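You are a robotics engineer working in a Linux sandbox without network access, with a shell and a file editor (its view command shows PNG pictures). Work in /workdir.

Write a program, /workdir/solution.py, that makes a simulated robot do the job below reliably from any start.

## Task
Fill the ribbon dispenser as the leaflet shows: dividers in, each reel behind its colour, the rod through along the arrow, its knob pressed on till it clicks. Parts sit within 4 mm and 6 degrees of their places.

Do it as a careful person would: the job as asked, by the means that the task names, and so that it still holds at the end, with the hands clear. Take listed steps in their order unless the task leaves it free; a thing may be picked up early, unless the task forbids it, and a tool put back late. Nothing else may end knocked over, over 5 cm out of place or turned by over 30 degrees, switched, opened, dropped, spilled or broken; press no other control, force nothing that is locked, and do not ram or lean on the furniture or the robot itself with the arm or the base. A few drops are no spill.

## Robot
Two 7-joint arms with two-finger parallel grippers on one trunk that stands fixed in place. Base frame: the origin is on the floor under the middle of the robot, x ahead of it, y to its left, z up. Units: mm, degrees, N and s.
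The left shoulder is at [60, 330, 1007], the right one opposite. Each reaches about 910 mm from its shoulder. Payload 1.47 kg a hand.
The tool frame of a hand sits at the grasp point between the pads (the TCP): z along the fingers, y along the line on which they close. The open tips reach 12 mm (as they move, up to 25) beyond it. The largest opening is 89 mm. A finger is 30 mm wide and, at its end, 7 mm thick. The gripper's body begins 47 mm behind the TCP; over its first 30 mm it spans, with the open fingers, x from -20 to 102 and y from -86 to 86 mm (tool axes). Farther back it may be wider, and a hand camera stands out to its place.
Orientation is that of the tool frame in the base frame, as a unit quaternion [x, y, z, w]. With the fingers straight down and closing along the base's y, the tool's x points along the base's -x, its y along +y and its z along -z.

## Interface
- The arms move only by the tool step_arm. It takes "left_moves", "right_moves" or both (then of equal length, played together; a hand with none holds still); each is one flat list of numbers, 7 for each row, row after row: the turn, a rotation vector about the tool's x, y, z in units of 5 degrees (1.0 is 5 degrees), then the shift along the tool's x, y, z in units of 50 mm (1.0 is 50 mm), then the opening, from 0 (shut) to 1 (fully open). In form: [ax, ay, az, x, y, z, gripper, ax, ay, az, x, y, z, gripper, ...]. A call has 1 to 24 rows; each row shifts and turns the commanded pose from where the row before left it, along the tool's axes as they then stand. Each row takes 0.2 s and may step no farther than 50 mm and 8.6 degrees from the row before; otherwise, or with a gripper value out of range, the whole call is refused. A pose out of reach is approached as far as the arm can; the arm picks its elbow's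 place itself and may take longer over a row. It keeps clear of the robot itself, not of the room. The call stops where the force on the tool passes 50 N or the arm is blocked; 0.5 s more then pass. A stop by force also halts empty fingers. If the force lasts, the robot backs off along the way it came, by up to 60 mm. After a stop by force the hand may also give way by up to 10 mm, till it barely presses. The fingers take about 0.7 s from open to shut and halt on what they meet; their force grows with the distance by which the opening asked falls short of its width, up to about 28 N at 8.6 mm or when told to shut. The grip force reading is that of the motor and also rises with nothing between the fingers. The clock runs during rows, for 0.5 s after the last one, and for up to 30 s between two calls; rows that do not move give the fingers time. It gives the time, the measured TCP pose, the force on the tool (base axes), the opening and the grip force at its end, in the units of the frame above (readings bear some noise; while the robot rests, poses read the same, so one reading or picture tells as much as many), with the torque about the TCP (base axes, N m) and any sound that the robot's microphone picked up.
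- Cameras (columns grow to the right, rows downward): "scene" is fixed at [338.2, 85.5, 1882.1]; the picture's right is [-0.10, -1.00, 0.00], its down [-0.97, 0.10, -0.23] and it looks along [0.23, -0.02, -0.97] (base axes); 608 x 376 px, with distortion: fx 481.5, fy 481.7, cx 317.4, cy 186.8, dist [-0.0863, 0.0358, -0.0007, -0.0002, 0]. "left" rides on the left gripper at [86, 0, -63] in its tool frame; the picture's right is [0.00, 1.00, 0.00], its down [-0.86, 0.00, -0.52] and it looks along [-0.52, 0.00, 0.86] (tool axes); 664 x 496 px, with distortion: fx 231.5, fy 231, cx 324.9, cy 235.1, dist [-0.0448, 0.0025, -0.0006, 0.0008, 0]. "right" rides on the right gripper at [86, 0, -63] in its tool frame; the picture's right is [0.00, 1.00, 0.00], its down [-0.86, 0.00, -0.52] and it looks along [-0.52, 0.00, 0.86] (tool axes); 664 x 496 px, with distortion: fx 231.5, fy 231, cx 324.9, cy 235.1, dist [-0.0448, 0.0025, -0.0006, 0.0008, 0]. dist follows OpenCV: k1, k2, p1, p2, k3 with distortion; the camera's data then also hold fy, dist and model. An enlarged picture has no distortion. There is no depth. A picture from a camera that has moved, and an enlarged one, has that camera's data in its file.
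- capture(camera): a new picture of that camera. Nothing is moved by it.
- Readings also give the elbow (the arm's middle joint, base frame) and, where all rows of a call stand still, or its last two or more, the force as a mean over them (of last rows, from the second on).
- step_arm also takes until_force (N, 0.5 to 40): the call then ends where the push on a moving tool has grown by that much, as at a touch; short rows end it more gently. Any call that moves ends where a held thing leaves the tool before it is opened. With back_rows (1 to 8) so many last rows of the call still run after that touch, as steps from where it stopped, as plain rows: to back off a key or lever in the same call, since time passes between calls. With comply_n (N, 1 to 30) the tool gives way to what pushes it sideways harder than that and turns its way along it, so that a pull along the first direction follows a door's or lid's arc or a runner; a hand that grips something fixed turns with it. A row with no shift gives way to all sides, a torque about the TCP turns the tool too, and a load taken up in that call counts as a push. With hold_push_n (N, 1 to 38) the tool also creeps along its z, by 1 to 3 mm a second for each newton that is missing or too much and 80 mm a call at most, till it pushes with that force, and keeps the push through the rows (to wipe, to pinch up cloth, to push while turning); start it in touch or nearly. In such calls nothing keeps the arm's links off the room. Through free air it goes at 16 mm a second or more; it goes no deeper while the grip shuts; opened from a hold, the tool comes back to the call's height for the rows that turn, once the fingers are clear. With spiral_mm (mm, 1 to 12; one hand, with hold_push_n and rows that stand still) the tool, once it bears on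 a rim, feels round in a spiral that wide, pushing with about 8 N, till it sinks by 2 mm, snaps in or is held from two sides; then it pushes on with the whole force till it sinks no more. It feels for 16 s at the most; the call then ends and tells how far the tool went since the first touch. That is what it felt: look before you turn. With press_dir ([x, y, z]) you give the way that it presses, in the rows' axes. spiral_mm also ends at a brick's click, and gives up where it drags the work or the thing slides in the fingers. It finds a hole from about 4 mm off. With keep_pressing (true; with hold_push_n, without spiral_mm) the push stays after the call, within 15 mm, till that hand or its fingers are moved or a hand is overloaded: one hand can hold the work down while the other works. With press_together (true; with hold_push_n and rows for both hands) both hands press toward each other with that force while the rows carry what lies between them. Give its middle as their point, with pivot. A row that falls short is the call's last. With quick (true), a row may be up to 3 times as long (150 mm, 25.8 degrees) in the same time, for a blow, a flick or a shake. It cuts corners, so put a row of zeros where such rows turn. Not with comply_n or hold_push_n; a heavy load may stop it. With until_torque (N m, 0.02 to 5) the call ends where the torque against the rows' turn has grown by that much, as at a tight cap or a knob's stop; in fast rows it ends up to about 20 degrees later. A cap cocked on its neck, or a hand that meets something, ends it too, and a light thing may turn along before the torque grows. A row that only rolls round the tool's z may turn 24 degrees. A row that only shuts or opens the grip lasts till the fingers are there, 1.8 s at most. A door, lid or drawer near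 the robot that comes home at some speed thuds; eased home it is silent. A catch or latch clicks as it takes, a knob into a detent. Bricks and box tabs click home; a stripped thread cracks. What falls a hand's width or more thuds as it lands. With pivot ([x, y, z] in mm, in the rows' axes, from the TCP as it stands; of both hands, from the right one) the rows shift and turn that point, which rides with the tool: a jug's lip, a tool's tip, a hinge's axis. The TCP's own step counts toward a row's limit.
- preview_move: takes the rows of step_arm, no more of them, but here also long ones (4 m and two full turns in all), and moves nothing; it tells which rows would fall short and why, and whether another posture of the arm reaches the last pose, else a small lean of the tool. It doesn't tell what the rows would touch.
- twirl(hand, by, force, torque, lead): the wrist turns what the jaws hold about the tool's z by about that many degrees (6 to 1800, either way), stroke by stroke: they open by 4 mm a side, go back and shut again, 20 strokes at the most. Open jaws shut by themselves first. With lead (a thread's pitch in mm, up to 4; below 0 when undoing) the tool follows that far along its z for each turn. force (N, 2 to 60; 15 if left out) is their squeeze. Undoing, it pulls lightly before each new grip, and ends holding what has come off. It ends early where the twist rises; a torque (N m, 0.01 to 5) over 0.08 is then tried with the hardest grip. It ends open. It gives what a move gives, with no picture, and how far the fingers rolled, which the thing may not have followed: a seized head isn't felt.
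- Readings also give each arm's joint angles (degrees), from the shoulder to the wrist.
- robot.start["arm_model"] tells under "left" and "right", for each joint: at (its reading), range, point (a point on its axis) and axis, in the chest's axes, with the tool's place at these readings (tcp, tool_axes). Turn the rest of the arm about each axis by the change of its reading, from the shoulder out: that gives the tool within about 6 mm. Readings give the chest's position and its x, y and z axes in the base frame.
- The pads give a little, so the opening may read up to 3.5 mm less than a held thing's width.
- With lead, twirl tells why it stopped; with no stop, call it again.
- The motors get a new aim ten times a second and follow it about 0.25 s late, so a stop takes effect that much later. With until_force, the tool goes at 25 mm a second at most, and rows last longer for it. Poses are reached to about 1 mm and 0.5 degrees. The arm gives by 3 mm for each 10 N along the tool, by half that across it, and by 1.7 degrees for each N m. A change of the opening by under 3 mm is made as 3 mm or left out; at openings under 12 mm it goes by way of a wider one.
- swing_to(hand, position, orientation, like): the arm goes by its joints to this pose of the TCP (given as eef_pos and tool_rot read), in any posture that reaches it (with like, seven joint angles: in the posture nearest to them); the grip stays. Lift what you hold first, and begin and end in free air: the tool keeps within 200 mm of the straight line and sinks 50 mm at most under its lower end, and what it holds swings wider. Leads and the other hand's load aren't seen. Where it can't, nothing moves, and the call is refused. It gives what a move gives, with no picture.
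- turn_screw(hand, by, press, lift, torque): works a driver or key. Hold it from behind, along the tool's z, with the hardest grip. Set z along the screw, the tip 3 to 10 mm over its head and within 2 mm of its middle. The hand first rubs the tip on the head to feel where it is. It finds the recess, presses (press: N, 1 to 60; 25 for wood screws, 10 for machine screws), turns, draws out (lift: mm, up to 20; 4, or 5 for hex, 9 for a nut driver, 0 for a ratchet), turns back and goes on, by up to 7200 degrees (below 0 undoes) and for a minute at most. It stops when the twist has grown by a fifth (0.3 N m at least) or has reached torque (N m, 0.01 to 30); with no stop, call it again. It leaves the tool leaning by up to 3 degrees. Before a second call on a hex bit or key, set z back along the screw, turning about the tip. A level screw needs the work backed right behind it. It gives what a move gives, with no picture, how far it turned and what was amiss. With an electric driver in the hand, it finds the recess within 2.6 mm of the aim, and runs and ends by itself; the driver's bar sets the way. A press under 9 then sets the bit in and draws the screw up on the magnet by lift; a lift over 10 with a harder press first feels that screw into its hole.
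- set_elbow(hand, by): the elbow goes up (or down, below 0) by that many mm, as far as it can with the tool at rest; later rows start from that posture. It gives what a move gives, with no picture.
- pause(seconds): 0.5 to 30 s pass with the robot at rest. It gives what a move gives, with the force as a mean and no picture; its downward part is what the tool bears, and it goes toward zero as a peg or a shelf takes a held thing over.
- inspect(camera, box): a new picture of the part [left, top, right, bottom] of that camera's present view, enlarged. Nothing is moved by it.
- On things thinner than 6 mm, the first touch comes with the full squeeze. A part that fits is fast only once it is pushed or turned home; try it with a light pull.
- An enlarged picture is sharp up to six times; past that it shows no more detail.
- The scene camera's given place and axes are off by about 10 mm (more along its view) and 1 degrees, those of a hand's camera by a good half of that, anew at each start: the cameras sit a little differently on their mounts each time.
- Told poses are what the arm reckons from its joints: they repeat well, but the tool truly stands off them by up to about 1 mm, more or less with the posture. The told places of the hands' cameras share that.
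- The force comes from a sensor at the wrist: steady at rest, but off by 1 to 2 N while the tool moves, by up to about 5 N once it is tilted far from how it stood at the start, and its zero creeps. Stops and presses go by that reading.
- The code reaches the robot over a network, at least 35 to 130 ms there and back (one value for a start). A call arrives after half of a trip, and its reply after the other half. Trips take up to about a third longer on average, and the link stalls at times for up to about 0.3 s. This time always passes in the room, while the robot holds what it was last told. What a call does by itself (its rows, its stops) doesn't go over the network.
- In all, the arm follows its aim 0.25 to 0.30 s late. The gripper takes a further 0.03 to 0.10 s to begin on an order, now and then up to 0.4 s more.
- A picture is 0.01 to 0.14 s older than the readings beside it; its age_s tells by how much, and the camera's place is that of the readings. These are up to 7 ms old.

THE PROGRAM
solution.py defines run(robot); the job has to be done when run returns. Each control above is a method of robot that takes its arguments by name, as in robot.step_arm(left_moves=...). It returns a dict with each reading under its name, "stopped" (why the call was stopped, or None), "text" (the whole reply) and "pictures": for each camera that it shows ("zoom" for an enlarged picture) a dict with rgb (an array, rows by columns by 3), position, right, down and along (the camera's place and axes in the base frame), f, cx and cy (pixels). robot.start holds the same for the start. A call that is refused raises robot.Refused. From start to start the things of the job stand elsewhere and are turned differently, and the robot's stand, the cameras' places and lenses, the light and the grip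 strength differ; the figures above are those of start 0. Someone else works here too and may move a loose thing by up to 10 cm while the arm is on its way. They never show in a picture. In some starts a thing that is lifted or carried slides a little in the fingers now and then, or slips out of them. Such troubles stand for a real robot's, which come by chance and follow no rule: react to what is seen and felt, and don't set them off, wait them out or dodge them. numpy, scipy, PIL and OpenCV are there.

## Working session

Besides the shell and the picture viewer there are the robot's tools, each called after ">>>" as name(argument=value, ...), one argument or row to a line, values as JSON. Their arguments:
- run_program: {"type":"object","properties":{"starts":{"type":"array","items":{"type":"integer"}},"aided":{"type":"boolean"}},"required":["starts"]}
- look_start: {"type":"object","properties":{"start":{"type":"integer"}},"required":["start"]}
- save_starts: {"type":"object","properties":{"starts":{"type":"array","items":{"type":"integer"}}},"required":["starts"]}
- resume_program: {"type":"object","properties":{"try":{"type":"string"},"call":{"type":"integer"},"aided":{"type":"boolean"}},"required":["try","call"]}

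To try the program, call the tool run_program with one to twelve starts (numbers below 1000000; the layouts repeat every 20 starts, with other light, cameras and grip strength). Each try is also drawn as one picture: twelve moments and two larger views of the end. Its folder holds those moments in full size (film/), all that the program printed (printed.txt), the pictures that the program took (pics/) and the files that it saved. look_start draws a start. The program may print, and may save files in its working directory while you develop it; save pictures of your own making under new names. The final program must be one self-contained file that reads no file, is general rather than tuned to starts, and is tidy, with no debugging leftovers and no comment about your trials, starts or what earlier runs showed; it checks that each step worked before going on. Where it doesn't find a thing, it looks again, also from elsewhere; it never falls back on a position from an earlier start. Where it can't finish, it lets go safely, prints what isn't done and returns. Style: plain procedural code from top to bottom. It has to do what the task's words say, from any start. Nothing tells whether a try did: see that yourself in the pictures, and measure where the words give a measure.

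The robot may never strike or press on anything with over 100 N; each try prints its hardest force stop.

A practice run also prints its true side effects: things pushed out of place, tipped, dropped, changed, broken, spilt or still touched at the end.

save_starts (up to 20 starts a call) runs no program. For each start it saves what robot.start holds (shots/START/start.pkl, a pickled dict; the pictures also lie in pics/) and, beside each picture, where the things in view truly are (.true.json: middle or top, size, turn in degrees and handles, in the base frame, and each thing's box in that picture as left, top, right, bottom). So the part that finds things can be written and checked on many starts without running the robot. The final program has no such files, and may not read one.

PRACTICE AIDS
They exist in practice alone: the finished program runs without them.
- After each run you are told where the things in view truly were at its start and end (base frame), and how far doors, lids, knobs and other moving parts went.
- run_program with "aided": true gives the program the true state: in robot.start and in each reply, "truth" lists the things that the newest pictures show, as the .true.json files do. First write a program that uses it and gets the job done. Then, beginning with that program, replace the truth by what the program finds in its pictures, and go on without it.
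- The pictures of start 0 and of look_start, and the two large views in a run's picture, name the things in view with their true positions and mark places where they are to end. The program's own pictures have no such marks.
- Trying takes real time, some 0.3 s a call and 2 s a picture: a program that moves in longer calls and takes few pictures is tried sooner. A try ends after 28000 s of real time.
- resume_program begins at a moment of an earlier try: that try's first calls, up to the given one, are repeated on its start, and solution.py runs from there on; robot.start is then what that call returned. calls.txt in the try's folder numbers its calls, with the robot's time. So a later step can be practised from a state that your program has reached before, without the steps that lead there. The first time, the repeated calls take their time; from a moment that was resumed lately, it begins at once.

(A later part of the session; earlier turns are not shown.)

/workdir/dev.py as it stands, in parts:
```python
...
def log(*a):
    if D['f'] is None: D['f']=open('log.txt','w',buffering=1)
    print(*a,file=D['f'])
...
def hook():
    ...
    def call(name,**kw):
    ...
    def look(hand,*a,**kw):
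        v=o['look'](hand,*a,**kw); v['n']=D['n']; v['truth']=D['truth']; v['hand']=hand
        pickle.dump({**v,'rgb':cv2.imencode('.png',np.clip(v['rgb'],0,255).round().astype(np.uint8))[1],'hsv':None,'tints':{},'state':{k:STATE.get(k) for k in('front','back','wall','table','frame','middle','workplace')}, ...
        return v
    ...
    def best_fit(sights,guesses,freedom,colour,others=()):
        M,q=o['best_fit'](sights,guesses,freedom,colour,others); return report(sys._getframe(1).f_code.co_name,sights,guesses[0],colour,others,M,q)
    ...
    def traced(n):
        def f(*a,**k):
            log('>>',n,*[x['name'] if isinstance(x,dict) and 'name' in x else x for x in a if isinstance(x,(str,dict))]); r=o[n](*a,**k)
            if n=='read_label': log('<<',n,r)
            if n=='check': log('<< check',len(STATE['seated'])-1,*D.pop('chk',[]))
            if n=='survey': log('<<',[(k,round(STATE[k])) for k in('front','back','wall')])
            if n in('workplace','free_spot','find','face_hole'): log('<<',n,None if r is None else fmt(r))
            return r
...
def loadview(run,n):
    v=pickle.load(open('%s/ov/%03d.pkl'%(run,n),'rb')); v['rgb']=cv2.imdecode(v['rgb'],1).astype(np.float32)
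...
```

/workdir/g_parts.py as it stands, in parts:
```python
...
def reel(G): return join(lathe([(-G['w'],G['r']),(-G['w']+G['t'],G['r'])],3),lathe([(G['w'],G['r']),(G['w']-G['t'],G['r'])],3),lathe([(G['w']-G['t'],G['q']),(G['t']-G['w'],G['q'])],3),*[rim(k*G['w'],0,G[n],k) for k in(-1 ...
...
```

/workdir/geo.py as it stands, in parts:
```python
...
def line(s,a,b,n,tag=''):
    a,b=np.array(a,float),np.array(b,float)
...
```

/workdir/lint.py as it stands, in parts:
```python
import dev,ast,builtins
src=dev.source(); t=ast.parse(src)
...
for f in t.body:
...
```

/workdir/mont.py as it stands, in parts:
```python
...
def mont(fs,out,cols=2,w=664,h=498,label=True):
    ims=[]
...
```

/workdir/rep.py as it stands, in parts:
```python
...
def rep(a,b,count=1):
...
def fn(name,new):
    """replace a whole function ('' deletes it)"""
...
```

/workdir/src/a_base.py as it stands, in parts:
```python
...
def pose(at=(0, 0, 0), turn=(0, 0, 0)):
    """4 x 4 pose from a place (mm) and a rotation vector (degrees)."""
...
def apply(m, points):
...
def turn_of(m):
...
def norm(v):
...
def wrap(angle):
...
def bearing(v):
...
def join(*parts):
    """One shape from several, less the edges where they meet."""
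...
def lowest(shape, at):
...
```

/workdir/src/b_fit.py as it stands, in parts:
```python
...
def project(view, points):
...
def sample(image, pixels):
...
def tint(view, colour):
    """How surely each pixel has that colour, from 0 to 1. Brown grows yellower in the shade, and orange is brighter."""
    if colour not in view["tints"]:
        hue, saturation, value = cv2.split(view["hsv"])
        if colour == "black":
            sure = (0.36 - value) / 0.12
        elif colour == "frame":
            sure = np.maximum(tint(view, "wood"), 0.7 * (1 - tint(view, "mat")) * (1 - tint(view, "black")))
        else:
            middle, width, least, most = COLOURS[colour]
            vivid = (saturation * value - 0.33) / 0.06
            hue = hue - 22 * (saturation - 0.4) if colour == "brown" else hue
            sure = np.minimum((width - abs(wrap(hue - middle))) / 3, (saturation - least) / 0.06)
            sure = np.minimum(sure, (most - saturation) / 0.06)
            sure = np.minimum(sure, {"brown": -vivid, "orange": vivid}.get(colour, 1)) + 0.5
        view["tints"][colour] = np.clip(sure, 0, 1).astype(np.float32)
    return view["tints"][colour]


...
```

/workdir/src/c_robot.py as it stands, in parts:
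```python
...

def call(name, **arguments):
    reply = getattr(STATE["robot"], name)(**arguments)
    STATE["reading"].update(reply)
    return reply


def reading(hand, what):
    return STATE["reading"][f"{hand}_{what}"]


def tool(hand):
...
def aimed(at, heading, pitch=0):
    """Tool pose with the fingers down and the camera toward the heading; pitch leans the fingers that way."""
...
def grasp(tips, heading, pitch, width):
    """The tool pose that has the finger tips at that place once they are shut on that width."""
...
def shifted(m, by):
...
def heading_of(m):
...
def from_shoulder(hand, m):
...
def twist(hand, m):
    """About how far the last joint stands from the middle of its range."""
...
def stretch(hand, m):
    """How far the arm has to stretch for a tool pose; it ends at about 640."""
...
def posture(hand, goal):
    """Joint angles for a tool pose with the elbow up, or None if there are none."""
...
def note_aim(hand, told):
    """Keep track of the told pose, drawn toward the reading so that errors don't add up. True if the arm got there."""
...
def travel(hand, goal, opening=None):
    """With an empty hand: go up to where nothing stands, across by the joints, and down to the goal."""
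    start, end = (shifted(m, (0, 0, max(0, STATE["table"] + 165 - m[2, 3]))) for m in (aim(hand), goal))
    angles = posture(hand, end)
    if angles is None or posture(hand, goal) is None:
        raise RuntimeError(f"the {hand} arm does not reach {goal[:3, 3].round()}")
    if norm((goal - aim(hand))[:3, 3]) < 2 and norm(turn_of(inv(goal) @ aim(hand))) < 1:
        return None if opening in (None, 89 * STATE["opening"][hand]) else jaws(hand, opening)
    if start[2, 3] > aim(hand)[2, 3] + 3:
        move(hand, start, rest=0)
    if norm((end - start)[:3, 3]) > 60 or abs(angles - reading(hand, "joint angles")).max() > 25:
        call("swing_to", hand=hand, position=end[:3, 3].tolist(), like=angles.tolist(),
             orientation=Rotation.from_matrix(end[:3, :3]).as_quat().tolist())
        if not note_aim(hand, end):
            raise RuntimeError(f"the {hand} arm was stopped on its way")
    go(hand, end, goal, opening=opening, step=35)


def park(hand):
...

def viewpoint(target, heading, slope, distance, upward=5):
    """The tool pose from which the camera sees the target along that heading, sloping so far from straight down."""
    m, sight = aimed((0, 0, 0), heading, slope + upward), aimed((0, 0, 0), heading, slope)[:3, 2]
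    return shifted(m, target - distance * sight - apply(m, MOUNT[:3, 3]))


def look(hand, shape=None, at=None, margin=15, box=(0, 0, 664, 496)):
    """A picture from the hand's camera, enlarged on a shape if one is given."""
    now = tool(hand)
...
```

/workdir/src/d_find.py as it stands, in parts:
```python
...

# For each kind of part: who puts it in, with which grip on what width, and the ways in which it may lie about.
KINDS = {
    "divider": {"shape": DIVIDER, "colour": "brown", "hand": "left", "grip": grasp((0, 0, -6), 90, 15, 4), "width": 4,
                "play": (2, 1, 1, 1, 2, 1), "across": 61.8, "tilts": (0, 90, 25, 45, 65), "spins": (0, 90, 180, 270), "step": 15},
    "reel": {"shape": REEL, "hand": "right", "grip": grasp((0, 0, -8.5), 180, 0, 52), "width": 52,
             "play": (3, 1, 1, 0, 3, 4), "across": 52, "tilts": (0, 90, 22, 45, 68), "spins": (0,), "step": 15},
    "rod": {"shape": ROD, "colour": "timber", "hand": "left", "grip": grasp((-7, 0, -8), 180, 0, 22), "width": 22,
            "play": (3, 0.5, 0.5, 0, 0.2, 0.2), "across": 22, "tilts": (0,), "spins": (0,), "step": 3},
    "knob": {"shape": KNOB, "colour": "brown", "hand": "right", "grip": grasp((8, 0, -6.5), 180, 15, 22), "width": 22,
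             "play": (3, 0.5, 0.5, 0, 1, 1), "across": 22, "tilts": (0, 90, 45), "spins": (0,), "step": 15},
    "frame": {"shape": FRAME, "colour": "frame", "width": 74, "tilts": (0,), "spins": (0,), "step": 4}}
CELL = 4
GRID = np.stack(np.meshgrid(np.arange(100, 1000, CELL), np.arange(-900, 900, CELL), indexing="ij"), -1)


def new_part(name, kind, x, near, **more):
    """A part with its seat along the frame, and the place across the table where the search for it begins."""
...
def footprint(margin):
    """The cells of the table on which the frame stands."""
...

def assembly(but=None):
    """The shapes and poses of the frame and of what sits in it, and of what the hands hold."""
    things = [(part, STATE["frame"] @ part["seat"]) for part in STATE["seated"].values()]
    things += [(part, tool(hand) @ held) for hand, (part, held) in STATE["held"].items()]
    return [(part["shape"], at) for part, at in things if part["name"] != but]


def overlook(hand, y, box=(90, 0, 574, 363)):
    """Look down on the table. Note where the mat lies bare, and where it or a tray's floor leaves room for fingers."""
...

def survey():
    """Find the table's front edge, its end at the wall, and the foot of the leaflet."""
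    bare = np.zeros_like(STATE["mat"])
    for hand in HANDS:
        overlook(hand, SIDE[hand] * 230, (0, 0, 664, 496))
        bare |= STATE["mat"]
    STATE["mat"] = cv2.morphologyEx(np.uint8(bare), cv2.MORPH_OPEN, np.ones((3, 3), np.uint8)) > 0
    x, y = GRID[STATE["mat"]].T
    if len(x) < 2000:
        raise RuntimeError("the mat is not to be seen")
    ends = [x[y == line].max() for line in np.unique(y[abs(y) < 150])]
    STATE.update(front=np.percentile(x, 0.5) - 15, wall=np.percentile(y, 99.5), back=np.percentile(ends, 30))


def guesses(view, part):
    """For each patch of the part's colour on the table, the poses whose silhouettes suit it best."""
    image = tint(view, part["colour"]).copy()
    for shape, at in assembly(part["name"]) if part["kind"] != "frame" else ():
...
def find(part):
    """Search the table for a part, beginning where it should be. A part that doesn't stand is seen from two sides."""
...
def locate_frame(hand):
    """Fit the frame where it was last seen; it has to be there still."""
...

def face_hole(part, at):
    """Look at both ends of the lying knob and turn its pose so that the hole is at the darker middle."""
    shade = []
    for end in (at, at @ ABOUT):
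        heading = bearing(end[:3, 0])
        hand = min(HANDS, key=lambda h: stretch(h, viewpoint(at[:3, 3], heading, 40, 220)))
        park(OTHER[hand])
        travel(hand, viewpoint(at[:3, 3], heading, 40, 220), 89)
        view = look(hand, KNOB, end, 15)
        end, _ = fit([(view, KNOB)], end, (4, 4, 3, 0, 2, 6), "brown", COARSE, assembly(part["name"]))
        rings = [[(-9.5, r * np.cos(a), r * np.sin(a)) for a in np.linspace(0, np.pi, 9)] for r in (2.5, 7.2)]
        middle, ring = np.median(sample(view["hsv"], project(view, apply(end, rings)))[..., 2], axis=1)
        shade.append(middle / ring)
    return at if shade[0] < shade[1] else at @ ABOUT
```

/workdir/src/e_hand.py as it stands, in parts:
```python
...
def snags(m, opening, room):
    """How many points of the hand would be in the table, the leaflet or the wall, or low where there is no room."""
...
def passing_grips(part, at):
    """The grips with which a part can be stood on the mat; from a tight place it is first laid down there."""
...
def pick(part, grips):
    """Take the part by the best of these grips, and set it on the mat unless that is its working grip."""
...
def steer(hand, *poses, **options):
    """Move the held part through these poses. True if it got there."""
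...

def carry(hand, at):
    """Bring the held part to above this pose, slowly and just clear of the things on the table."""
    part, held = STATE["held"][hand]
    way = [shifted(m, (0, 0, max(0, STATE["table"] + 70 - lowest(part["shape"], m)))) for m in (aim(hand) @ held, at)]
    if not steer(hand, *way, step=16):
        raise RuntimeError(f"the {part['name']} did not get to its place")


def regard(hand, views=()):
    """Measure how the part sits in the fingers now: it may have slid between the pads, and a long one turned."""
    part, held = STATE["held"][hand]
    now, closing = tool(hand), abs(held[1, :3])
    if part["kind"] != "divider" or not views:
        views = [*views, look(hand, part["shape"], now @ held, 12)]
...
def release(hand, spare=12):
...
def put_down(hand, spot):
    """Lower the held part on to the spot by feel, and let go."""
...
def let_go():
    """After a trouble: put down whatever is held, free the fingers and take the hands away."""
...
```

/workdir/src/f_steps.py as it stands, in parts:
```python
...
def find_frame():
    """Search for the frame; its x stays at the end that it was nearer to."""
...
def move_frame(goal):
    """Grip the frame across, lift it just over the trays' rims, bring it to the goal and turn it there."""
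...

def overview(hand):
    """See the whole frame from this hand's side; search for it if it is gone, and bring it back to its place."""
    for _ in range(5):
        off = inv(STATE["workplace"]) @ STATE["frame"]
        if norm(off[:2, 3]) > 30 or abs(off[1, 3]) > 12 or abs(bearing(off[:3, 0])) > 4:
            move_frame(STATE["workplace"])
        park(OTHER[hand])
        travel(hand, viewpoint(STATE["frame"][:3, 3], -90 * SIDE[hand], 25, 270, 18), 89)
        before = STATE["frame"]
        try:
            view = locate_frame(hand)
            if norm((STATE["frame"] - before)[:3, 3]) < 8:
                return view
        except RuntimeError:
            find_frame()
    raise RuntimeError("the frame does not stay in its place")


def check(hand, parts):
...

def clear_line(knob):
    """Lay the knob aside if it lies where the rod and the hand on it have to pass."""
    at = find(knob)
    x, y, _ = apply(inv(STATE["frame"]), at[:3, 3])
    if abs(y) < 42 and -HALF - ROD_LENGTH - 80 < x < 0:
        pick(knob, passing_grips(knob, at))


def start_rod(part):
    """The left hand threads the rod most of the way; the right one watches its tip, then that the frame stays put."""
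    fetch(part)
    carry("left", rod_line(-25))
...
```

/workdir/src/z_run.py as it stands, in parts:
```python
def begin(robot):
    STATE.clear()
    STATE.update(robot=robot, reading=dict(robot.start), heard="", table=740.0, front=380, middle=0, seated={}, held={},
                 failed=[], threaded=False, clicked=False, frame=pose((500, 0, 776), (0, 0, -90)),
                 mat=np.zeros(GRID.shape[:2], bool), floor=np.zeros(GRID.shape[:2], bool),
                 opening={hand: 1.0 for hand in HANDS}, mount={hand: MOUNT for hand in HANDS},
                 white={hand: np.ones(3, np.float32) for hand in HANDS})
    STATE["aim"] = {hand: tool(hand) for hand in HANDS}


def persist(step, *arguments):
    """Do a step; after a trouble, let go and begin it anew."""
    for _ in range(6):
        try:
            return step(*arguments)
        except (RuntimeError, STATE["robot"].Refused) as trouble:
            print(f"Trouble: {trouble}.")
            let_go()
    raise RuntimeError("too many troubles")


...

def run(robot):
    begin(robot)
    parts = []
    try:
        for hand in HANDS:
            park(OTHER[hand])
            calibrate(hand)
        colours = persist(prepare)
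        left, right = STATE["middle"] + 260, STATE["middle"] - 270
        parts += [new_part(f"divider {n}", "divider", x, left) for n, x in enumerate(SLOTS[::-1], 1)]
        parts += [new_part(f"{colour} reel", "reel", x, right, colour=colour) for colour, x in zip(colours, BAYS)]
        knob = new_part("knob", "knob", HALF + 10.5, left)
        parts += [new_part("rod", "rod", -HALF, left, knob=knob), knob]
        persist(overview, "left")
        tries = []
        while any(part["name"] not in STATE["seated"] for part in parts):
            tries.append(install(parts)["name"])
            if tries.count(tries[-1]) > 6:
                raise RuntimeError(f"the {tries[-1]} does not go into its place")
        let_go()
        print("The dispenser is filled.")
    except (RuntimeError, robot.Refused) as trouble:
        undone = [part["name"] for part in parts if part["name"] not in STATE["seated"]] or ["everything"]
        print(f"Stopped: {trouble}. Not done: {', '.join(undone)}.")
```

View /workdir/my/a.png

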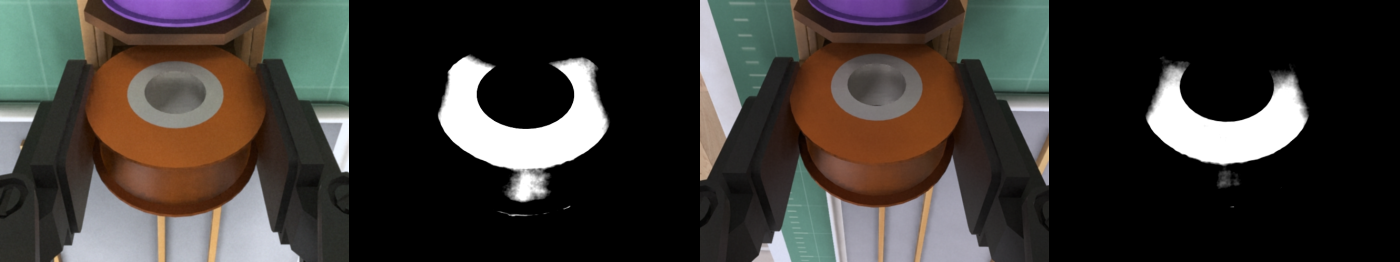

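```bash
cd /workdir; cat tchk.py; cat > t13.py <<'E'
import dev,re,glob
from dev import *
# orange reel in hand, before and after
def go():
  out=[]
  for run in sorted(glob.glob('runs/014_*')):
    L=open(run+'/log.txt').read()
    for blk in re.findall(r'>> insert_reel orange reel.*?(?=>> check|\Z)',L,re.S)[:2]:
      for m in re.finditer(r'regard REEL pics \[(\d+)\] q([\d.]+) \[(\S+) (\S+) (\S+)\|(\S+) (\S+) (\S+)\]',blk):
        v=loadview(run,int(m[1])); x=[float(a) for a in m.groups()[2:]]
        M=pose(x[:3]); M[:3,:3]=Rotation.from_euler('xyz',x[3:],degrees=True).as_matrix()
        t=[t for t in v['truth'] if 'orange' in t['name']][0]
        M[:3,3]=t['centre']
        at,q=best_fit([(v,REEL)],[shifted(M,(0,0,2))],(3.2,.2,3.2,.25,.25,.25),'orange')
        out.append('%s:%s->%.2f %s'%(run[9:],m[2],q,(at[:3,3]-t['centre']).round(1)))
  print(*out,sep='\n')
go()
E
python - <<'E'
from rep import *
rep("vivid = (saturation * value - 0.33) / 0.06","vivid = (saturation + 0.4 * value - 0.82) / 0.06")
E
python t13.py
```

```text
import dev,sys,glob,re
from dev import *
run='runs/012_start1'
S=sol.STATE
parts=[sol.new_part(f"d{n}","divider",x,0) for n,x in enumerate(SLOTS[::-1])]+[sol.new_part(c,"reel",x,0,colour=c) for c,x in zip("blue yellow red green purple orange".split(),BAYS)]+[sol.new_part("rod","rod",-HALF,0),sol.new_part("knob","knob",HALF+10.5,0)]
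for n,count,y in((98,1,-64),(205,4,-64),(241,5,-64),(273,6,-64),(390,9,-64),(450,11,-64),(457,11,-64),(580,12,-75),(586,12,-75),(640,13,-61)):
    try: v=loadview(run,n)
    except Exception as e: print(n,e); continue
    S.update(frame=pose((495,y,776),(0,0,-90)),held={},seated={p['name']:p for p in parts[:count]})
    S['frame'],q=sol.fit_frame([v]); out=[]
    for p in parts:
        seat=S['frame']@p['seat']
        fr={"divider":(2,1,1,1,2,1),"reel":(3,2,1,0,3,4)}.get(p['kind'],(3,.5,.5,0,.2,.2))
        at,sh=sol.fit([(v,p['shape'])],seat,fr,p['colour'],COARSE[1:],sol.assembly(p['name'])+[(FRAME,S['frame'])])
        off=inv(seat)@at; out.append('%.2f/%.1f'%(sh,norm(off[:3,3])))
    print(n,v['hand'][0],count,'%.2f'%q,*out)
start0:0.32->0.73 [-0.3  1.2  0.7]
start10:0.23->0.75 [-0.3  0.5 -0.7]
start10:0.68->0.86 [-0.5  0.1 -0.6]
start10:0.20->0.76 [-0.3 -0.2 -0.3]
start10:0.50->0.89 [-0.5  0.6  0.2]
start12:0.24->0.72 [ 0.2  0.2 -0.5]
start12:0.71->0.87 [-0.1 -0.4  0.3]
start2:0.24->0.77 [0.4 0.6 0.7]
start2:0.61->0.93 [ 0.6 -0.1  0.6]
start2:0.24->0.75 [0.4 0.4 0.5]
start2:0.51->0.85 [1.  0.3 0.5]
start3:0.20->0.73 [-0.4  1.5  0.6]
start3:0.52->0.23 [0.  0.  0.2]
start3:0.21->0.76 [-0.4  1.1 -0.1]
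start3:0.53->0.43 [-0.1  0.2 -0.1]
start4:0.38->0.75 [-0.1  0.7 -0.2]
start7:0.44->0.80 [-0.3  0.4  1.2]
```

```bash
cd /workdir; grep -n "regard REEL" runs/014_start3/log.txt | sed -n 5,10p | cut -c1-160; cat > t14.py <<'E'
import dev,re
from dev import *
L=open('runs/014_start3/log.txt').read()
blk=re.findall(r'>> insert_reel orange reel.*?(?=>> check|\Z)',L,re.S)[0]
m=list(re.finditer(r'regard REEL pics \[(\d+)\] q([\d.]+) \[(\S+) (\S+) (\S+)\|(\S+) (\S+) (\S+)\]',blk))[1]
v=loadview('runs/014_start3',int(m[1]))
ims=[np.clip(v['rgb'],0,255).astype(np.uint8)[...,::-1], cv2.cvtColor(np.uint8(255*tint(v,'orange')),cv2.COLOR_GRAY2BGR)]
h=v['hsv']; m=(abs(h[...,0]-25)<14)&(h[...,1]>.6)
print([np.percentile(h[m][:,i],[5,25,50,75,95]) for i in range(3)])
mont(ims,'my/a.png',2,400,300)
E
python t14.py
```

```text
386: fit79 regard REEL pics [341] q0.78 [487.5 -178.4 807.4|-0.2 0.1 -89.6] moved [-0.09 0.10 -1.71|-0.00 -0.02 0.02] vs truth [-0.5  1.6  0.4] yaw 2.0 tilt 90
414: fit84 regard REEL pics [363] q0.20 [488.5 -216.5 807.6|-0.3 -0.2 -89.8] moved [-0.62 0.08 -2.07|-0.00 0.00 -0.00] vs truth [-0.5  1.5  0.6] yaw -4.0 tilt 9
422: fit85 regard REEL pics [365] q0.52 [640.2 -179.7 834.5|-0.0 0.1 -179.8] moved [-0.63 -0.00 -2.07|-0.00 0.01 0.02] vs truth [0.2 2.3 0.5] yaw -88.0 tilt 90
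453: fit90 regard REEL pics [391] q0.21 [488.5 -216.9 809.0|-0.2 -0.1 -89.7] moved [-0.20 0.07 -0.37|-0.00 0.00 -0.04] vs truth [-0.5  1.1 -0. ] yaw -179.0 tilt
461: fit91 regard REEL pics [393] q0.53 [640.3 -59.6 835.6|0.0 -0.2 -179.8] moved [-0.19 -0.00 -0.41|0.00 0.04 -0.06] vs truth [-0.7  1.4 -0.4] yaw 96.0 tilt 90
492: fit96 regard REEL pics [419] q0.19 [488.6 -216.4 809.0|-0.1 -0.3 -89.9] moved [-0.04 0.07 -0.22|0.00 -0.04 -0.03] vs truth [-0.4  1.6  0. ] yaw -166.0 tilt
[array([18.51, 22.39, 24.71, 25.08, 25.44]), array([0.64, 0.78, 0.78, 0.79, 0.83]), array([0.18, 0.48, 0.68, 0.7 , 0.72])]
```

View /workdir/my/a.png

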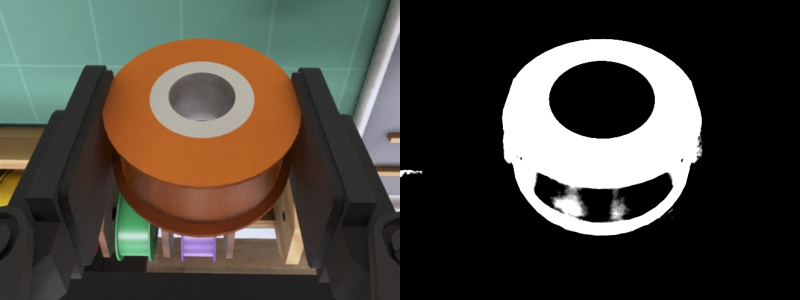

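```bash
cd /workdir; grep -n -E "PRINT|>> |<< " runs/014_start7/log.txt | sed -n 1,14p | cut -c1-150; grep -E "recognise ROD" runs/014_start7/log.txt | cut -c1-170; awk '/>> clear_line/,/PRINT Trouble: the fingers/' runs/014_start7/log.txt | head -36 | cut -c1-200; grep -m3 -E "TRUE.*frame" runs/014_start14/log.txt
```

```text
33:>> survey
38:<< [('front', 485), ('back', 548), ('wall', 536)]
39:>> find rod
50:PRINT Trouble: the rod is not to be found.
51:>> let_go
53:>> survey
57:<< [('front', 489), ('back', 868), ('wall', 536)]
58:>> find rod
62:<< find [642.8 297.5 760.4|0.0 -0.9 -90.1]
63:>> find frame
67:<< find [637.2 -136.0 776.3|0.2 -0.1 149.4]
68:>> workplace
69:<< workplace [587.8 -108.0 776.0|0.0 0.0 -90.0]
70:>> read_label
 fit5 recognise ROD pics [72] q0.98 [642.8 297.5 760.4|0.0 -0.9 -90.1] moved [0.13 0.48 6.39|-0.00 -0.92 -0.10] vs truth [-1.4 -1.  -0.7] yaw 0.0 tilt 90
 fit102 recognise ROD pics [523] q0.95 [647.1 295.8 761.0|-0.0 -0.2 -89.6] moved [2.17 -0.25 6.14|-0.00 -0.24 0.42] vs truth [-1.   0.4 -1.5] yaw 0.0 tilt 90
>> clear_line knob
>> find knob
 c391 travel r: [ 429.9 -513.4  999.8] h0 err [-0.1  0.6 -0.2] [-0.    0.24 -0.  ] w 88.8 F [-0.1, -0.4, 0.2] j [-30 -18   1 133   6  57 -32] 
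 c393 travel l: [ 609.7  151.3 1020.9] h-0 err [ 0.7  -0.7   0.05] [-0.1  -0.06 -0.13] w 88.8 F [0.6, 0.2, 0.2] j [ 19   9   0 102  -6  55  22] 
 fit82 recognise KNOB pics [395] q1.10 [584.1 139.9 759.5|0.0 0.0 -90.3] moved [-0.27 0.47 4.66|0.01 0.02 -0.26] vs truth [-0.9 -0.1 -2.5] yaw -85.0 tilt 89
<< find [584.1 139.9 759.5|0.0 0.0 -90.3]
>> free_spot left knob
<< free_spot None
>> free_spot left knob
<< free_spot None
>> free_spot right knob
<< free_spot [720.0 -140.0 751.8|0.0 0.0 120.0]
 c397 travel l: [ 430.5  406.  1000.2] h0 err [0.5 0.  0.2] [0.11 0.13 0.01] w 88.8 F [0.6, 0.4, 0.3] j [-12 -27  -1 140   2  57 -13] 
>> take right knob
 c399 travel r: [584.1 134.5 841. ] h-90 err [ 0.06  0.09 -0.16] [ 0.11 -0.02 -0.07] w 54.7 F [-0.4, 0.0, 0.4] j [ 35  44   4  78  18  47 116] 
 fit83 take KNOB pics [400] q0.94 [585.3 140.8 762.7|0.0 -0.1 -90.1] moved [-0.86 1.28 3.19|0.01 -0.16 0.15] vs truth [0.3 0.8 0.7] yaw -85.0 tilt 89
 c401 take r: [585.5 135.5 819.3] h-90 err [ 0.17  0.18 -0.07] [ 0.18  0.07 -0.2 ] w 34.8 F [-0.4, -0.3, 0.3] j [ 35  47   4  78  18  45 116] 
 c402 take r: [585.1 135.1 779.4] h-90 err [-0.23 -0.22  0.03] [-0.23 -0.19 -0.17] w 34.8 F [-0.4, -0.4, 0.0] j [ 35  50   4  78  19  41 114] 
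 c403 take r: [585.3 135.1 779.9] h-90  w 24.0 F [-1.0, -0.8, 2.7] j [ 35  50   4  78  19  41 114] 
>> put_down right
 c404 carry r: [621.3  58.9 839.3] h-31 err [-95.82 193.91   0.29] [   0.73   -0.08 -151.49] w 22.1 F [-0.8, -0.3, -0.2] j [26 75 12 20  6 94 62] STOP
PRINT Trouble: the knob did not get to its place.
>> let_go
>> free_spot right knob
<< free_spot [720.0 -140.0 751.8|0.0 0.0 120.0]
>> put_down right
 c405 carry r: [620.7  57.2 839.1] h-31 err [-96.42 192.21   0.09] [   0.76   -0.06 -150.68] w 22.1 F [-0.4, -0.3, 0.5] j [26 75 12 20  6 95 61] STOP
PRINT the knob did not get to its place
   ! call 406 stopped in row 15 (right hand): the force on the tool changed by as much as was asked; the commanded pose now lies on the row's line, as far along as the tool got []
 c406 let_go r: [620.9  58.  775. ] h-31 err [ 0.2   0.8  34.15] [ 0.  0. -0.] w 22.1 F [-0.3, -0.2, 0.6] j [24 72 16 36  2 82 60] STOP
 c407 release r: [620.8  58.3 775. ] h-31  w 33.6 F [0.2, 0.0, 0.2] j [24 72 16 36  2 82 60] 
 c408 release r: [620.   57.9 845. ] h-31 err [-0.8  -0.05 -0.02] [-0.13  0.04 -0.09] w 33.6 F [-0.8, -0.5, -0.4] j [25 71 16 27  2 92 62] 
 c409 travel r: [618.6  57.2 854.2] h-31 err [ -1.8   -0.72 -51.65] [-0.05  0.01  0.06] w 33.6 F [-0.4, -0.4, 0.2] j [25 72 16 22  2 95 62] STOP
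 c411 travel r: [ 430.7 -513.9 1000.2] h0 err [0.7 0.1 0.2] [-0.01 -0.1   0.11] w 33.6 F [-0.5, -0.1, 0.1] j [-29 -19   1 133   6  57 -32] 
>> check left
 c413 travel l: [588.   27.3 916.5] h-90 err [-0.02 -0.54 -0.31] [0.1  0.13 0.12] w 88.8 F [-1.1, -0.2, 0.4] j [  15   22    4  105   54   51 -106] 
   TRUE 6 dispenser frame [638.0, -15.0, 768.0] -175.0 0 new
   TRUE 68 dispenser frame [592.0, 15.0, 768.0] -175.0 0 was [638. -15. 768.]
```

```bash
cd /workdir; grep -h "('front'" runs/01[234]_*/log.txt | sort | uniq | tr -d "<[](),'" | awk '{printf "%d/%d ", $2, $4-$2}'; echo; python - <<'E'
from rep import *
fn('move','''
def route(hand, start, heading, goals, step):
    """The poses along straight lines through the goals, turning from that heading the way that the wrist allows."""
    way = [start]
    for goal in goals:
        start, end = way[-1], bearing(from_shoulder(hand, goal)) + twist(hand, goal)
        lean = pose(turn=(0, 0, -heading)) @ start
        change = turn_of(inv(lean) @ pose(turn=(0, 0, -end)) @ goal)
        count = int(np.ceil(max(norm((goal - start)[:3, 3]) / step, (abs(end - heading) + norm(change)) / 8, 1)))
        for share in np.arange(1, count + 1) / count:
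            way.append(pose(turn=(0, 0, heading + (end - heading) * share)) @ lean @ pose(turn=change * share))
            way[-1][:3, 3] = (start + (goal - start) * share)[:3, 3]
        heading = end
    return way


def move(hand, *goals, opening=None, step=45, rest=2, **options):
    """Go through the goals and stand still for some rows. True if the hand got to the last goal."""
    if opening is not None:
        STATE["opening"][hand] = float(np.clip(opening / 89, 0, 1))
    middle = bearing(from_shoulder(hand, aim(hand))) + SIDE[hand] * reading(hand, "joint angles")[6]
    way = route(hand, aim(hand), middle + wrap(heading_of(aim(hand)) - middle), goals, step)
    way += way[-1:] * rest
    for first in range(0, len(way) - 1, 24):
        part = way[first:first + 25]
        rows = [inv(a) @ b for a, b in zip(part, part[1:])]
        flat = [float(v) for row in rows for v in (*turn_of(row) / 5, *row[:3, 3] / 50, STATE["opening"][hand])]
        reply = call("step_arm", **{f"{hand}_moves": flat}, **options)
        STATE["heard"] += reply["text"]
        if reply["stopped"]:
            fine = [shifted(a, (b - a)[:3, 3] * t) for a, b in zip(part, part[1:]) for t in np.linspace(0, 1, 30)]
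            note_aim(hand, min(fine, key=lambda m: norm((m - tool(hand))[:3, 3])))
            return False
        if not note_aim(hand, part[-1]) and norm((part[-1] - tool(hand))[:3, 3]) > 10:
            return False
    return norm((way[-1] - tool(hand))[:3, 3]) < 3
''')
fn('reaches','''
def above(m):
    """The same tool pose at a height where nothing stands."""
    return shifted(m, (0, 0, max(0, STATE["table"] + 165 - m[2, 3])))


def reaches(hand, goal):
    return 175 < stretch(hand, goal) < 630 and all(posture(hand, m) is not None for m in (goal, above(goal)))


def crossing(hand, start, goal):
    """The goals by which the arm gets across without running out of reach: turning on the way, after it or before."""
    heading = bearing(from_shoulder(hand, start)) + twist(hand, start)
    for goals in ([goal], [shifted(start, (goal - start)[:3, 3]), goal], [shifted(goal, (start - goal)[:3, 3]), goal]):
        if all(170 < stretch(hand, m) < 633 for m in route(hand, start, heading, goals, 60)):
            return goals
    return None
''')
rep('''    start, end = (shifted(m, (0, 0, max(0, STATE["table"] + 165 - m[2, 3]))) for m in (aim(hand), goal))
''','''    start, end = above(aim(hand)), above(goal)
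''')
fn('viewpoint','''
def viewpoint(target, heading, slope, distance, upward=5):
    """The tool pose from which the camera sees the target along that heading, sloping so far from straight down.
    It keeps far enough for the fingers to clear what stands on the table."""
    m, sight = aimed((0, 0, 0), heading, slope + upward), aimed((0, 0, 0), heading, slope)[:3, 2]
    distance = max(distance, (target[2] - STATE["table"] - 192) / sight[2])
    return shifted(m, target - distance * sight - apply(m, MOUNT[:3, 3]))
''')
fn('survey','''
def survey():
    """Find the table's front edge, its end at the wall, and the foot of the leaflet."""
    bare = np.zeros_like(STATE["mat"])
    for _ in range(3):
        for hand in HANDS:
            overlook(hand, SIDE[hand] * 230, (0, 0, 664, 496))
            bare |= STATE["mat"]
        STATE["mat"] = cv2.morphologyEx(np.uint8(bare), cv2.MORPH_OPEN, np.ones((3, 3), np.uint8)) > 0
        x, y = GRID[STATE["mat"]].T
        if (abs(y) < 150).sum() > 500:
            ends = [x[y == line].max() for line in np.unique(y[abs(y) < 150])]
            STATE.update(front=np.percentile(x, 0.5) - 15, wall=np.percentile(y, 99.5), back=np.percentile(ends, 30))
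            if STATE["back"] > STATE["front"] + 300:
                return
    raise RuntimeError("the mat is not to be seen")
''')
fn('face_hole','''
def face_hole(part, at):
    """Look at the ends of the lying knob, as far as a camera gets to them, and turn its pose so the hole is at -x."""
    votes = []
    for sign, end in ((1, at), (-1, at @ ABOUT)):
        places = [(hand, viewpoint(at[:3, 3], bearing(end[:3, 0]) + turn, slope, 220))
                  for turn, slope in ((0, 40), (25, 40), (-25, 40), (0, 28), (45, 42), (-45, 42))
                  for hand in (HANDS if at[1, 3] > 0 else HANDS[::-1])]
        hand, place = next((p for p in places if reaches(*p) and not snags(p[1], 89, STATE["floor"])), (None, None))
        if hand is None:
            continue
        park(OTHER[hand])
        travel(hand, place, 89)
        view = look(hand, KNOB, end, 15)
        end, share = fit([(view, KNOB)], end, (4, 4, 3, 0, 2, 6), "brown", COARSE, assembly(part["name"]))
        rings = [[(-9.5, r * np.cos(a), r * np.sin(a)) for a in np.linspace(0, np.pi, 9)] for r in (2.5, 7.2)]
        middle, ring = np.median(sample(view["hsv"], project(view, apply(end, rings)))[..., 2], axis=1)
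        if share > 0.4:
            votes.append(sign * (0.72 - middle / ring))
    if not votes:
        raise RuntimeError("the knob's ends are not to be seen")
    return at if sum(votes) > 0 else at @ ABOUT
''')
fn('overview','''
def overview(hand):
    """See the whole frame from this hand's side; search for it if it is gone, and bring it back to its place."""
    for _ in range(5):
        try:
            off = inv(STATE["workplace"]) @ STATE["frame"]
            if norm(off[:2, 3]) > 30 or abs(off[1, 3]) > 12 or abs(bearing(off[:3, 0])) > 4:
                move_frame(STATE["workplace"])
            park(OTHER[hand])
            travel(hand, viewpoint(STATE["frame"][:3, 3], -90 * SIDE[hand], 25, 270, 18), 89)
            before, view = STATE["frame"], locate_frame(hand)
            if norm((STATE["frame"] - before)[:3, 3]) < 8:
                return view
        except RuntimeError as trouble:
            let_go(trouble)
            find_frame()
    raise RuntimeError("the frame does not stay in its place")
''')
E
grep -n "face_hole" -A6 runs/012_start1/log.txt | grep -E "fit|<<" | cut -c1-140 | head
```

```text
289/375 289/403 337/387 341/379 341/383 389/355 389/391 437/351 485/63 489/295 489/379 
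1231- fit689 fit KNOB pics [599] q1.00 [385.9 189.1 762.8|0.1 1.1 90.4] moved [1.54 -1.09 0.88|0.00 0.99 -0.01] vs truth [0.9 1.1 0.8] yaw -
1236:<< face_hole [384.8 187.5 761.9|-0.1 -0.1 -89.6]
1241- fit691 fit KNOB pics [611] q0.87 [386.0 188.0 762.2|-0.0 -0.5 -89.7] moved [-0.50 1.18 0.32|-0.04 -0.39 -0.17] vs truth [1.  0.  0.2] 
```

```bash
cd /workdir; python - <<'E'
from rep import *
fn('survey','''
def survey():
    """Find the table's front edge, its end at the wall, and the foot of the leaflet; look again if little was seen."""
    bare = np.zeros_like(STATE["mat"])
    for _ in range(3):
        for hand in HANDS:
            overlook(hand, SIDE[hand] * 230, (0, 0, 664, 496))
            bare |= STATE["mat"]
        STATE["mat"] = cv2.morphologyEx(np.uint8(bare), cv2.MORPH_OPEN, np.ones((3, 3), np.uint8)) > 0
        x, y = GRID[STATE["mat"]].T
        if (abs(y) < 150).sum() < 200:
            raise RuntimeError("the mat is not to be seen")
        ends = [x[y == line].max() for line in np.unique(y[abs(y) < 150])]
        STATE.update(front=np.percentile(x, 0.5) - 15, wall=np.percentile(y, 99.5), back=np.percentile(ends, 30))
        if STATE["back"] > STATE["front"] + 320:
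            break
''')
fn('free_spot','''
def aloft(part, at):
    """The same pose just clear of the things on the table."""
    return shifted(at, (0, 0, max(0, STATE["table"] + 70 - lowest(part["shape"], at))))


def free_spot(hand, part, held, rest, start):
    """A pose on the bare mat, turned like rest, to which this hand can bring the part; its own hand has to reach it."""
    bare = STATE["mat"] & ~footprint(10)
    space = cv2.distanceTransform(np.uint8(bare & ~in_line(45)), cv2.DIST_L2, 3)[::4, ::4] * CELL
    spots, space = GRID[::4, ::4][space > part["across"] / 2 + 14], space[space > part["across"] / 2 + 14]
    rest = shifted(rest, (0, 0, STATE["table"] - lowest(part["shape"], rest)))
    turns = sorted((pose(turn=(0, 0, bearing(start[:3, 1]) - 90 + yaw)) @ rest for yaw in range(0, 360, 30)),
                   key=lambda m: norm(turn_of(inv(start) @ m)))
    far = np.maximum(np.linalg.norm(spots - (60, SIDE[part["hand"]] * 330), axis=1) - 580, 0)
    for x, y in spots[np.argsort(np.linalg.norm(spots - start[:2, 3], axis=1) - 4 * np.minimum(space, 70) + 2 * far)]:
        if not 330 < norm(from_shoulder(hand, pose((x, y, 1007)))) < 700:
            continue
        for at in (shifted(m, (x, y, 0)) for m in turns):
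            m, later = at @ inv(held), at @ part["grip"]
            if at[2, 2] > 0.9 and (stretch(part["hand"], later) > 615 or snags(later, part["width"] + 20, bare)):
                continue
            if not snags(m, part["across"] + 14, bare) and reaches(hand, m):
                if crossing(hand, *(aloft(part, end) @ inv(held) for end in (start, at))):
                    return at
    return None
''')
rep('''def assembly(but=None):''','''def in_line(margin):
    """The cells of the table over which the rod comes in and the knob is put on."""
    local = apply(inv(STATE["workplace"]), np.dstack([GRID, np.full(GRID.shape[:2], STATE["table"])]))
    return (abs(local[..., 1]) < margin) & (-HALF - ROD_LENGTH - 80 < local[..., 0]) & (local[..., 0] < HALF + 60)


def assembly(but=None):''')
fn('carry','''
def carry(hand, at):
    """Bring the held part to above this pose, slowly. What is threaded is first drawn back along the rod's line."""
    part, held = STATE["held"][hand]
    seat = STATE["frame"] @ part["seat"]
    x, y, z = apply(inv(seat), (aim(hand) @ held)[:3, 3])
    if abs(y) < 12 and abs(z) < 30 and 0 < (part["entry"] - x) / (part["entry"] or np.inf) < 1.5:
        steer(hand, shifted(aim(hand) @ held, seat[:3, 0] * (part["entry"] - x)), step=8)
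    start, end = (aloft(part, m) @ inv(held) for m in (aim(hand) @ held, at))
    goals = crossing(hand, start, end)
    if goals is None or not steer(hand, *(m @ held for m in (start, *goals)), step=16):
        raise RuntimeError(f"the {part['name']} did not get to its place")
''')
rep('''KINDS = {
    "divider": {"shape": DIVIDER, "colour": "brown", "hand": "left", "grip": grasp((0, 0, -6), 90, 15, 4), "width": 4,
                "play": (2, 1, 1, 1, 2, 1), "across": 61.8, "tilts": (0, 90, 25, 45, 65), "spins": (0, 90, 180, 270), "step": 15},
    "reel": {"shape": REEL, "hand": "right", "grip": grasp((0, 0, -8.5), 180, 0, 52), "width": 52,
             "play": (3, 1, 1, 0, 3, 4), "across": 52, "tilts": (0, 90, 22, 45, 68), "spins": (0,), "step": 15},
    "rod": {"shape": ROD, "colour": "timber", "hand": "left", "grip": grasp((-7, 0, -8), 180, 0, 22), "width": 22,
            "play": (3, 0.5, 0.5, 0, 0.2, 0.2), "across": 22, "tilts": (0,), "spins": (0,), "step": 3},
    "knob": {"shape": KNOB, "colour": "brown", "hand": "right", "grip": grasp((8, 0, -6.5), 180, 15, 22), "width": 22,
             "play": (3, 0.5, 0.5, 0, 1, 1), "across": 22, "tilts": (0, 90, 45), "spins": (0,), "step": 15},
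    "frame": {"shape": FRAME, "colour": "frame", "width": 74, "tilts": (0,), "spins": (0,), "step": 4}}''','''KINDS = {
    "divider": {"shape": DIVIDER, "colour": "brown", "hand": "left", "grip": grasp((0, 0, -6), 90, 15, 4),
                "width": 4, "across": 61.8, "play": (2, 1, 1, 1, 2, 1), "entry": 0,
                "tilts": (0, 90, 25, 45, 65), "spins": (0, 90, 180, 270), "step": 15},
    "reel": {"shape": REEL, "hand": "right", "grip": grasp((0, 0, -8.5), 180, 0, 52),
             "width": 52, "across": 52, "play": (3, 1, 1, 0, 3, 4), "entry": 0,
             "tilts": (0, 90, 22, 45, 68), "spins": (0,), "step": 15},
    "rod": {"shape": ROD, "colour": "timber", "hand": "left", "grip": grasp((-7, 0, -8), 180, 0, 22),
            "width": 22, "across": 22, "play": (3, 0.5, 0.5, 0, 0.2, 0.2), "entry": -ROD_LENGTH - 25,
            "tilts": (0, -4), "spins": (0,), "step": 3},
    "knob": {"shape": KNOB, "colour": "brown", "hand": "right", "grip": grasp((8, 0, -6.5), 180, 15, 22),
             "width": 22, "across": 22, "play": (3, 0.5, 0.5, 0, 1, 1), "entry": 24,
             "tilts": (0, 90, 45), "spins": (0,), "step": 15},
    "frame": {"shape": FRAME, "colour": "frame", "width": 74, "tilts": (0,), "spins": (0,), "step": 4}}''')
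rep('''# For each kind of part: who puts it in, with which grip on what width, and the ways in which it may lie about.''',
'''# For each kind of part: which hand puts it in, with which grip on what width; its width across, its play in the seat,
# how far from there along the rod's line it comes free, and the ways in which it may lie about.''')
fn('clear_line','''
def clear_line(knob):
    """Lay the knob aside if it lies where the rod and the hand on it have to pass."""
    for _ in range(3):
        at = find(knob)
        x, y, _ = apply(inv(STATE["frame"]), at[:3, 3])
        if abs(y) > 42 or not -HALF - ROD_LENGTH - 80 < x < 0:
            return
        pick(knob, passing_grips(knob, at))
    raise RuntimeError("the knob stays in the rod's way")
''')
fn('let_go','''
def let_go(trouble=None):
    """Put down whatever is held, free the fingers and take the hands away."""
    if trouble:
        print(f"Trouble: {trouble}.")
    for hand in sorted(HANDS, key=lambda h: h in STATE["held"]):
        if hand in STATE["held"] and STATE["held"][hand][0]["kind"] not in ("rod", "frame"):
            part, held = STATE["held"][hand]
            at = aim(hand) @ held
            rest = pose(turn=(0, 0 if abs(at[2, 0]) < 0.7 else -90 * np.sign(at[2, 0]), 0))
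            spot = free_spot(hand, part, held, rest, at)
            try:
                if spot is not None:
                    put_down(hand, spot)
            except RuntimeError as trouble:
                print(f"Trouble: {trouble}.")
        if hand in STATE["held"]:
            move(hand, shifted(aim(hand), (0, 0, STATE["table"] - aim(hand)[2, 3])), step=5, until_force=3)
        if aim(hand)[2, 3] < STATE["table"] + 160:
            release(hand)
        park(hand)
''')
fn('persist','''
def persist(step, *arguments):
    """Do a step; after a trouble, let go and begin it anew."""
    for _ in range(6):
        try:
            return step(*arguments)
        except RuntimeError as trouble:
            let_go(trouble)
    raise RuntimeError("too many troubles")
''')
fn('install','''
def install(part, parts):
    """Put the part in, and look whether it and those before it sit in their places."""
    steps = {"divider": insert_divider, "reel": insert_reel, "rod": insert_rod, "knob": press_knob}
    try:
        steps[part["kind"]](part)
    except RuntimeError as trouble:
        let_go(trouble)
    persist(check, part["hand"], parts)
''')
fn('run','''
def run(robot):
    begin(robot)
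    parts, tries = [], []
    try:
        for hand in HANDS:
            park(OTHER[hand])
            persist(calibrate, hand)
        colours = persist(prepare)
        left, right = STATE["middle"] + 260, STATE["middle"] - 270
        parts += [new_part(f"divider {n}", "divider", x, left) for n, x in enumerate(SLOTS[::-1], 1)]
        parts += [new_part(f"{colour} reel", "reel", x, right, colour=colour) for colour, x in zip(colours, BAYS)]
        knob = new_part("knob", "knob", HALF + 10.5, left)
        parts += [new_part("rod", "rod", -HALF, left, knob=knob), knob]
        persist(overview, "left")
        while missing := [index for index, part in enumerate(parts) if part["name"] not in STATE["seated"]]:
            tries.append(missing[0])
            if tries.count(missing[0]) > 8:
                raise RuntimeError(f"the {parts[missing[0]]['name']} does not go into its place")
            install(parts[missing[0]], parts[:max(tries) + 1])
        print("The dispenser is filled.")
    except RuntimeError as trouble:
        undone = [part["name"] for part in parts if part["name"] not in STATE["seated"]] or ["everything"]
        print(f"Stopped: {trouble}. Not done: {', '.join(undone)}.")
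    try:
        let_go()
    except RuntimeError as trouble:
        print(f"The hands are not clear: {trouble}.")
''')
fn('call','''
def call(name, **arguments):
    try:
        reply = getattr(STATE["robot"], name)(**arguments)
    except STATE["robot"].Refused as refusal:
        raise RuntimeError(f"{name} was refused: {refusal}") from refusal
    STATE["reading"].update(reply)
    return reply
''')
rep('''    STATE["aim"] = {hand: tool(hand) for hand in HANDS}''','''    STATE.update(aim={hand: tool(hand) for hand in HANDS}, workplace=STATE["frame"])''')
E
python lint.py
```

```text
shadow best_fit {'guesses'}
long 148 122 half += [(x, 64 + y / 2, -47) for x in (-20, 20)] 
long 167 121 *[block(max(x - 16.5, -112), x + 16.5 + (x > 90) /
long 543 122 flat = flat * np.maximum(1 - 0.04 * (flat ** 2).su
long 713 121 places = np.clip(part["near"] + np.array([0, 170, 
long 840 122 return [(norm(turn_of(inv(seat) @ m)) / 20, part["
long 981 123 at, share = best_fit([(view, part["shape"]) for vi
long 1054 124 if abs(turn) < 215 and abs(twist(hand, frame @ gri
long 1069 123 STATE["frame"] = pose((*(tool(hand) @ inv(grip))[:
1322 lines
```

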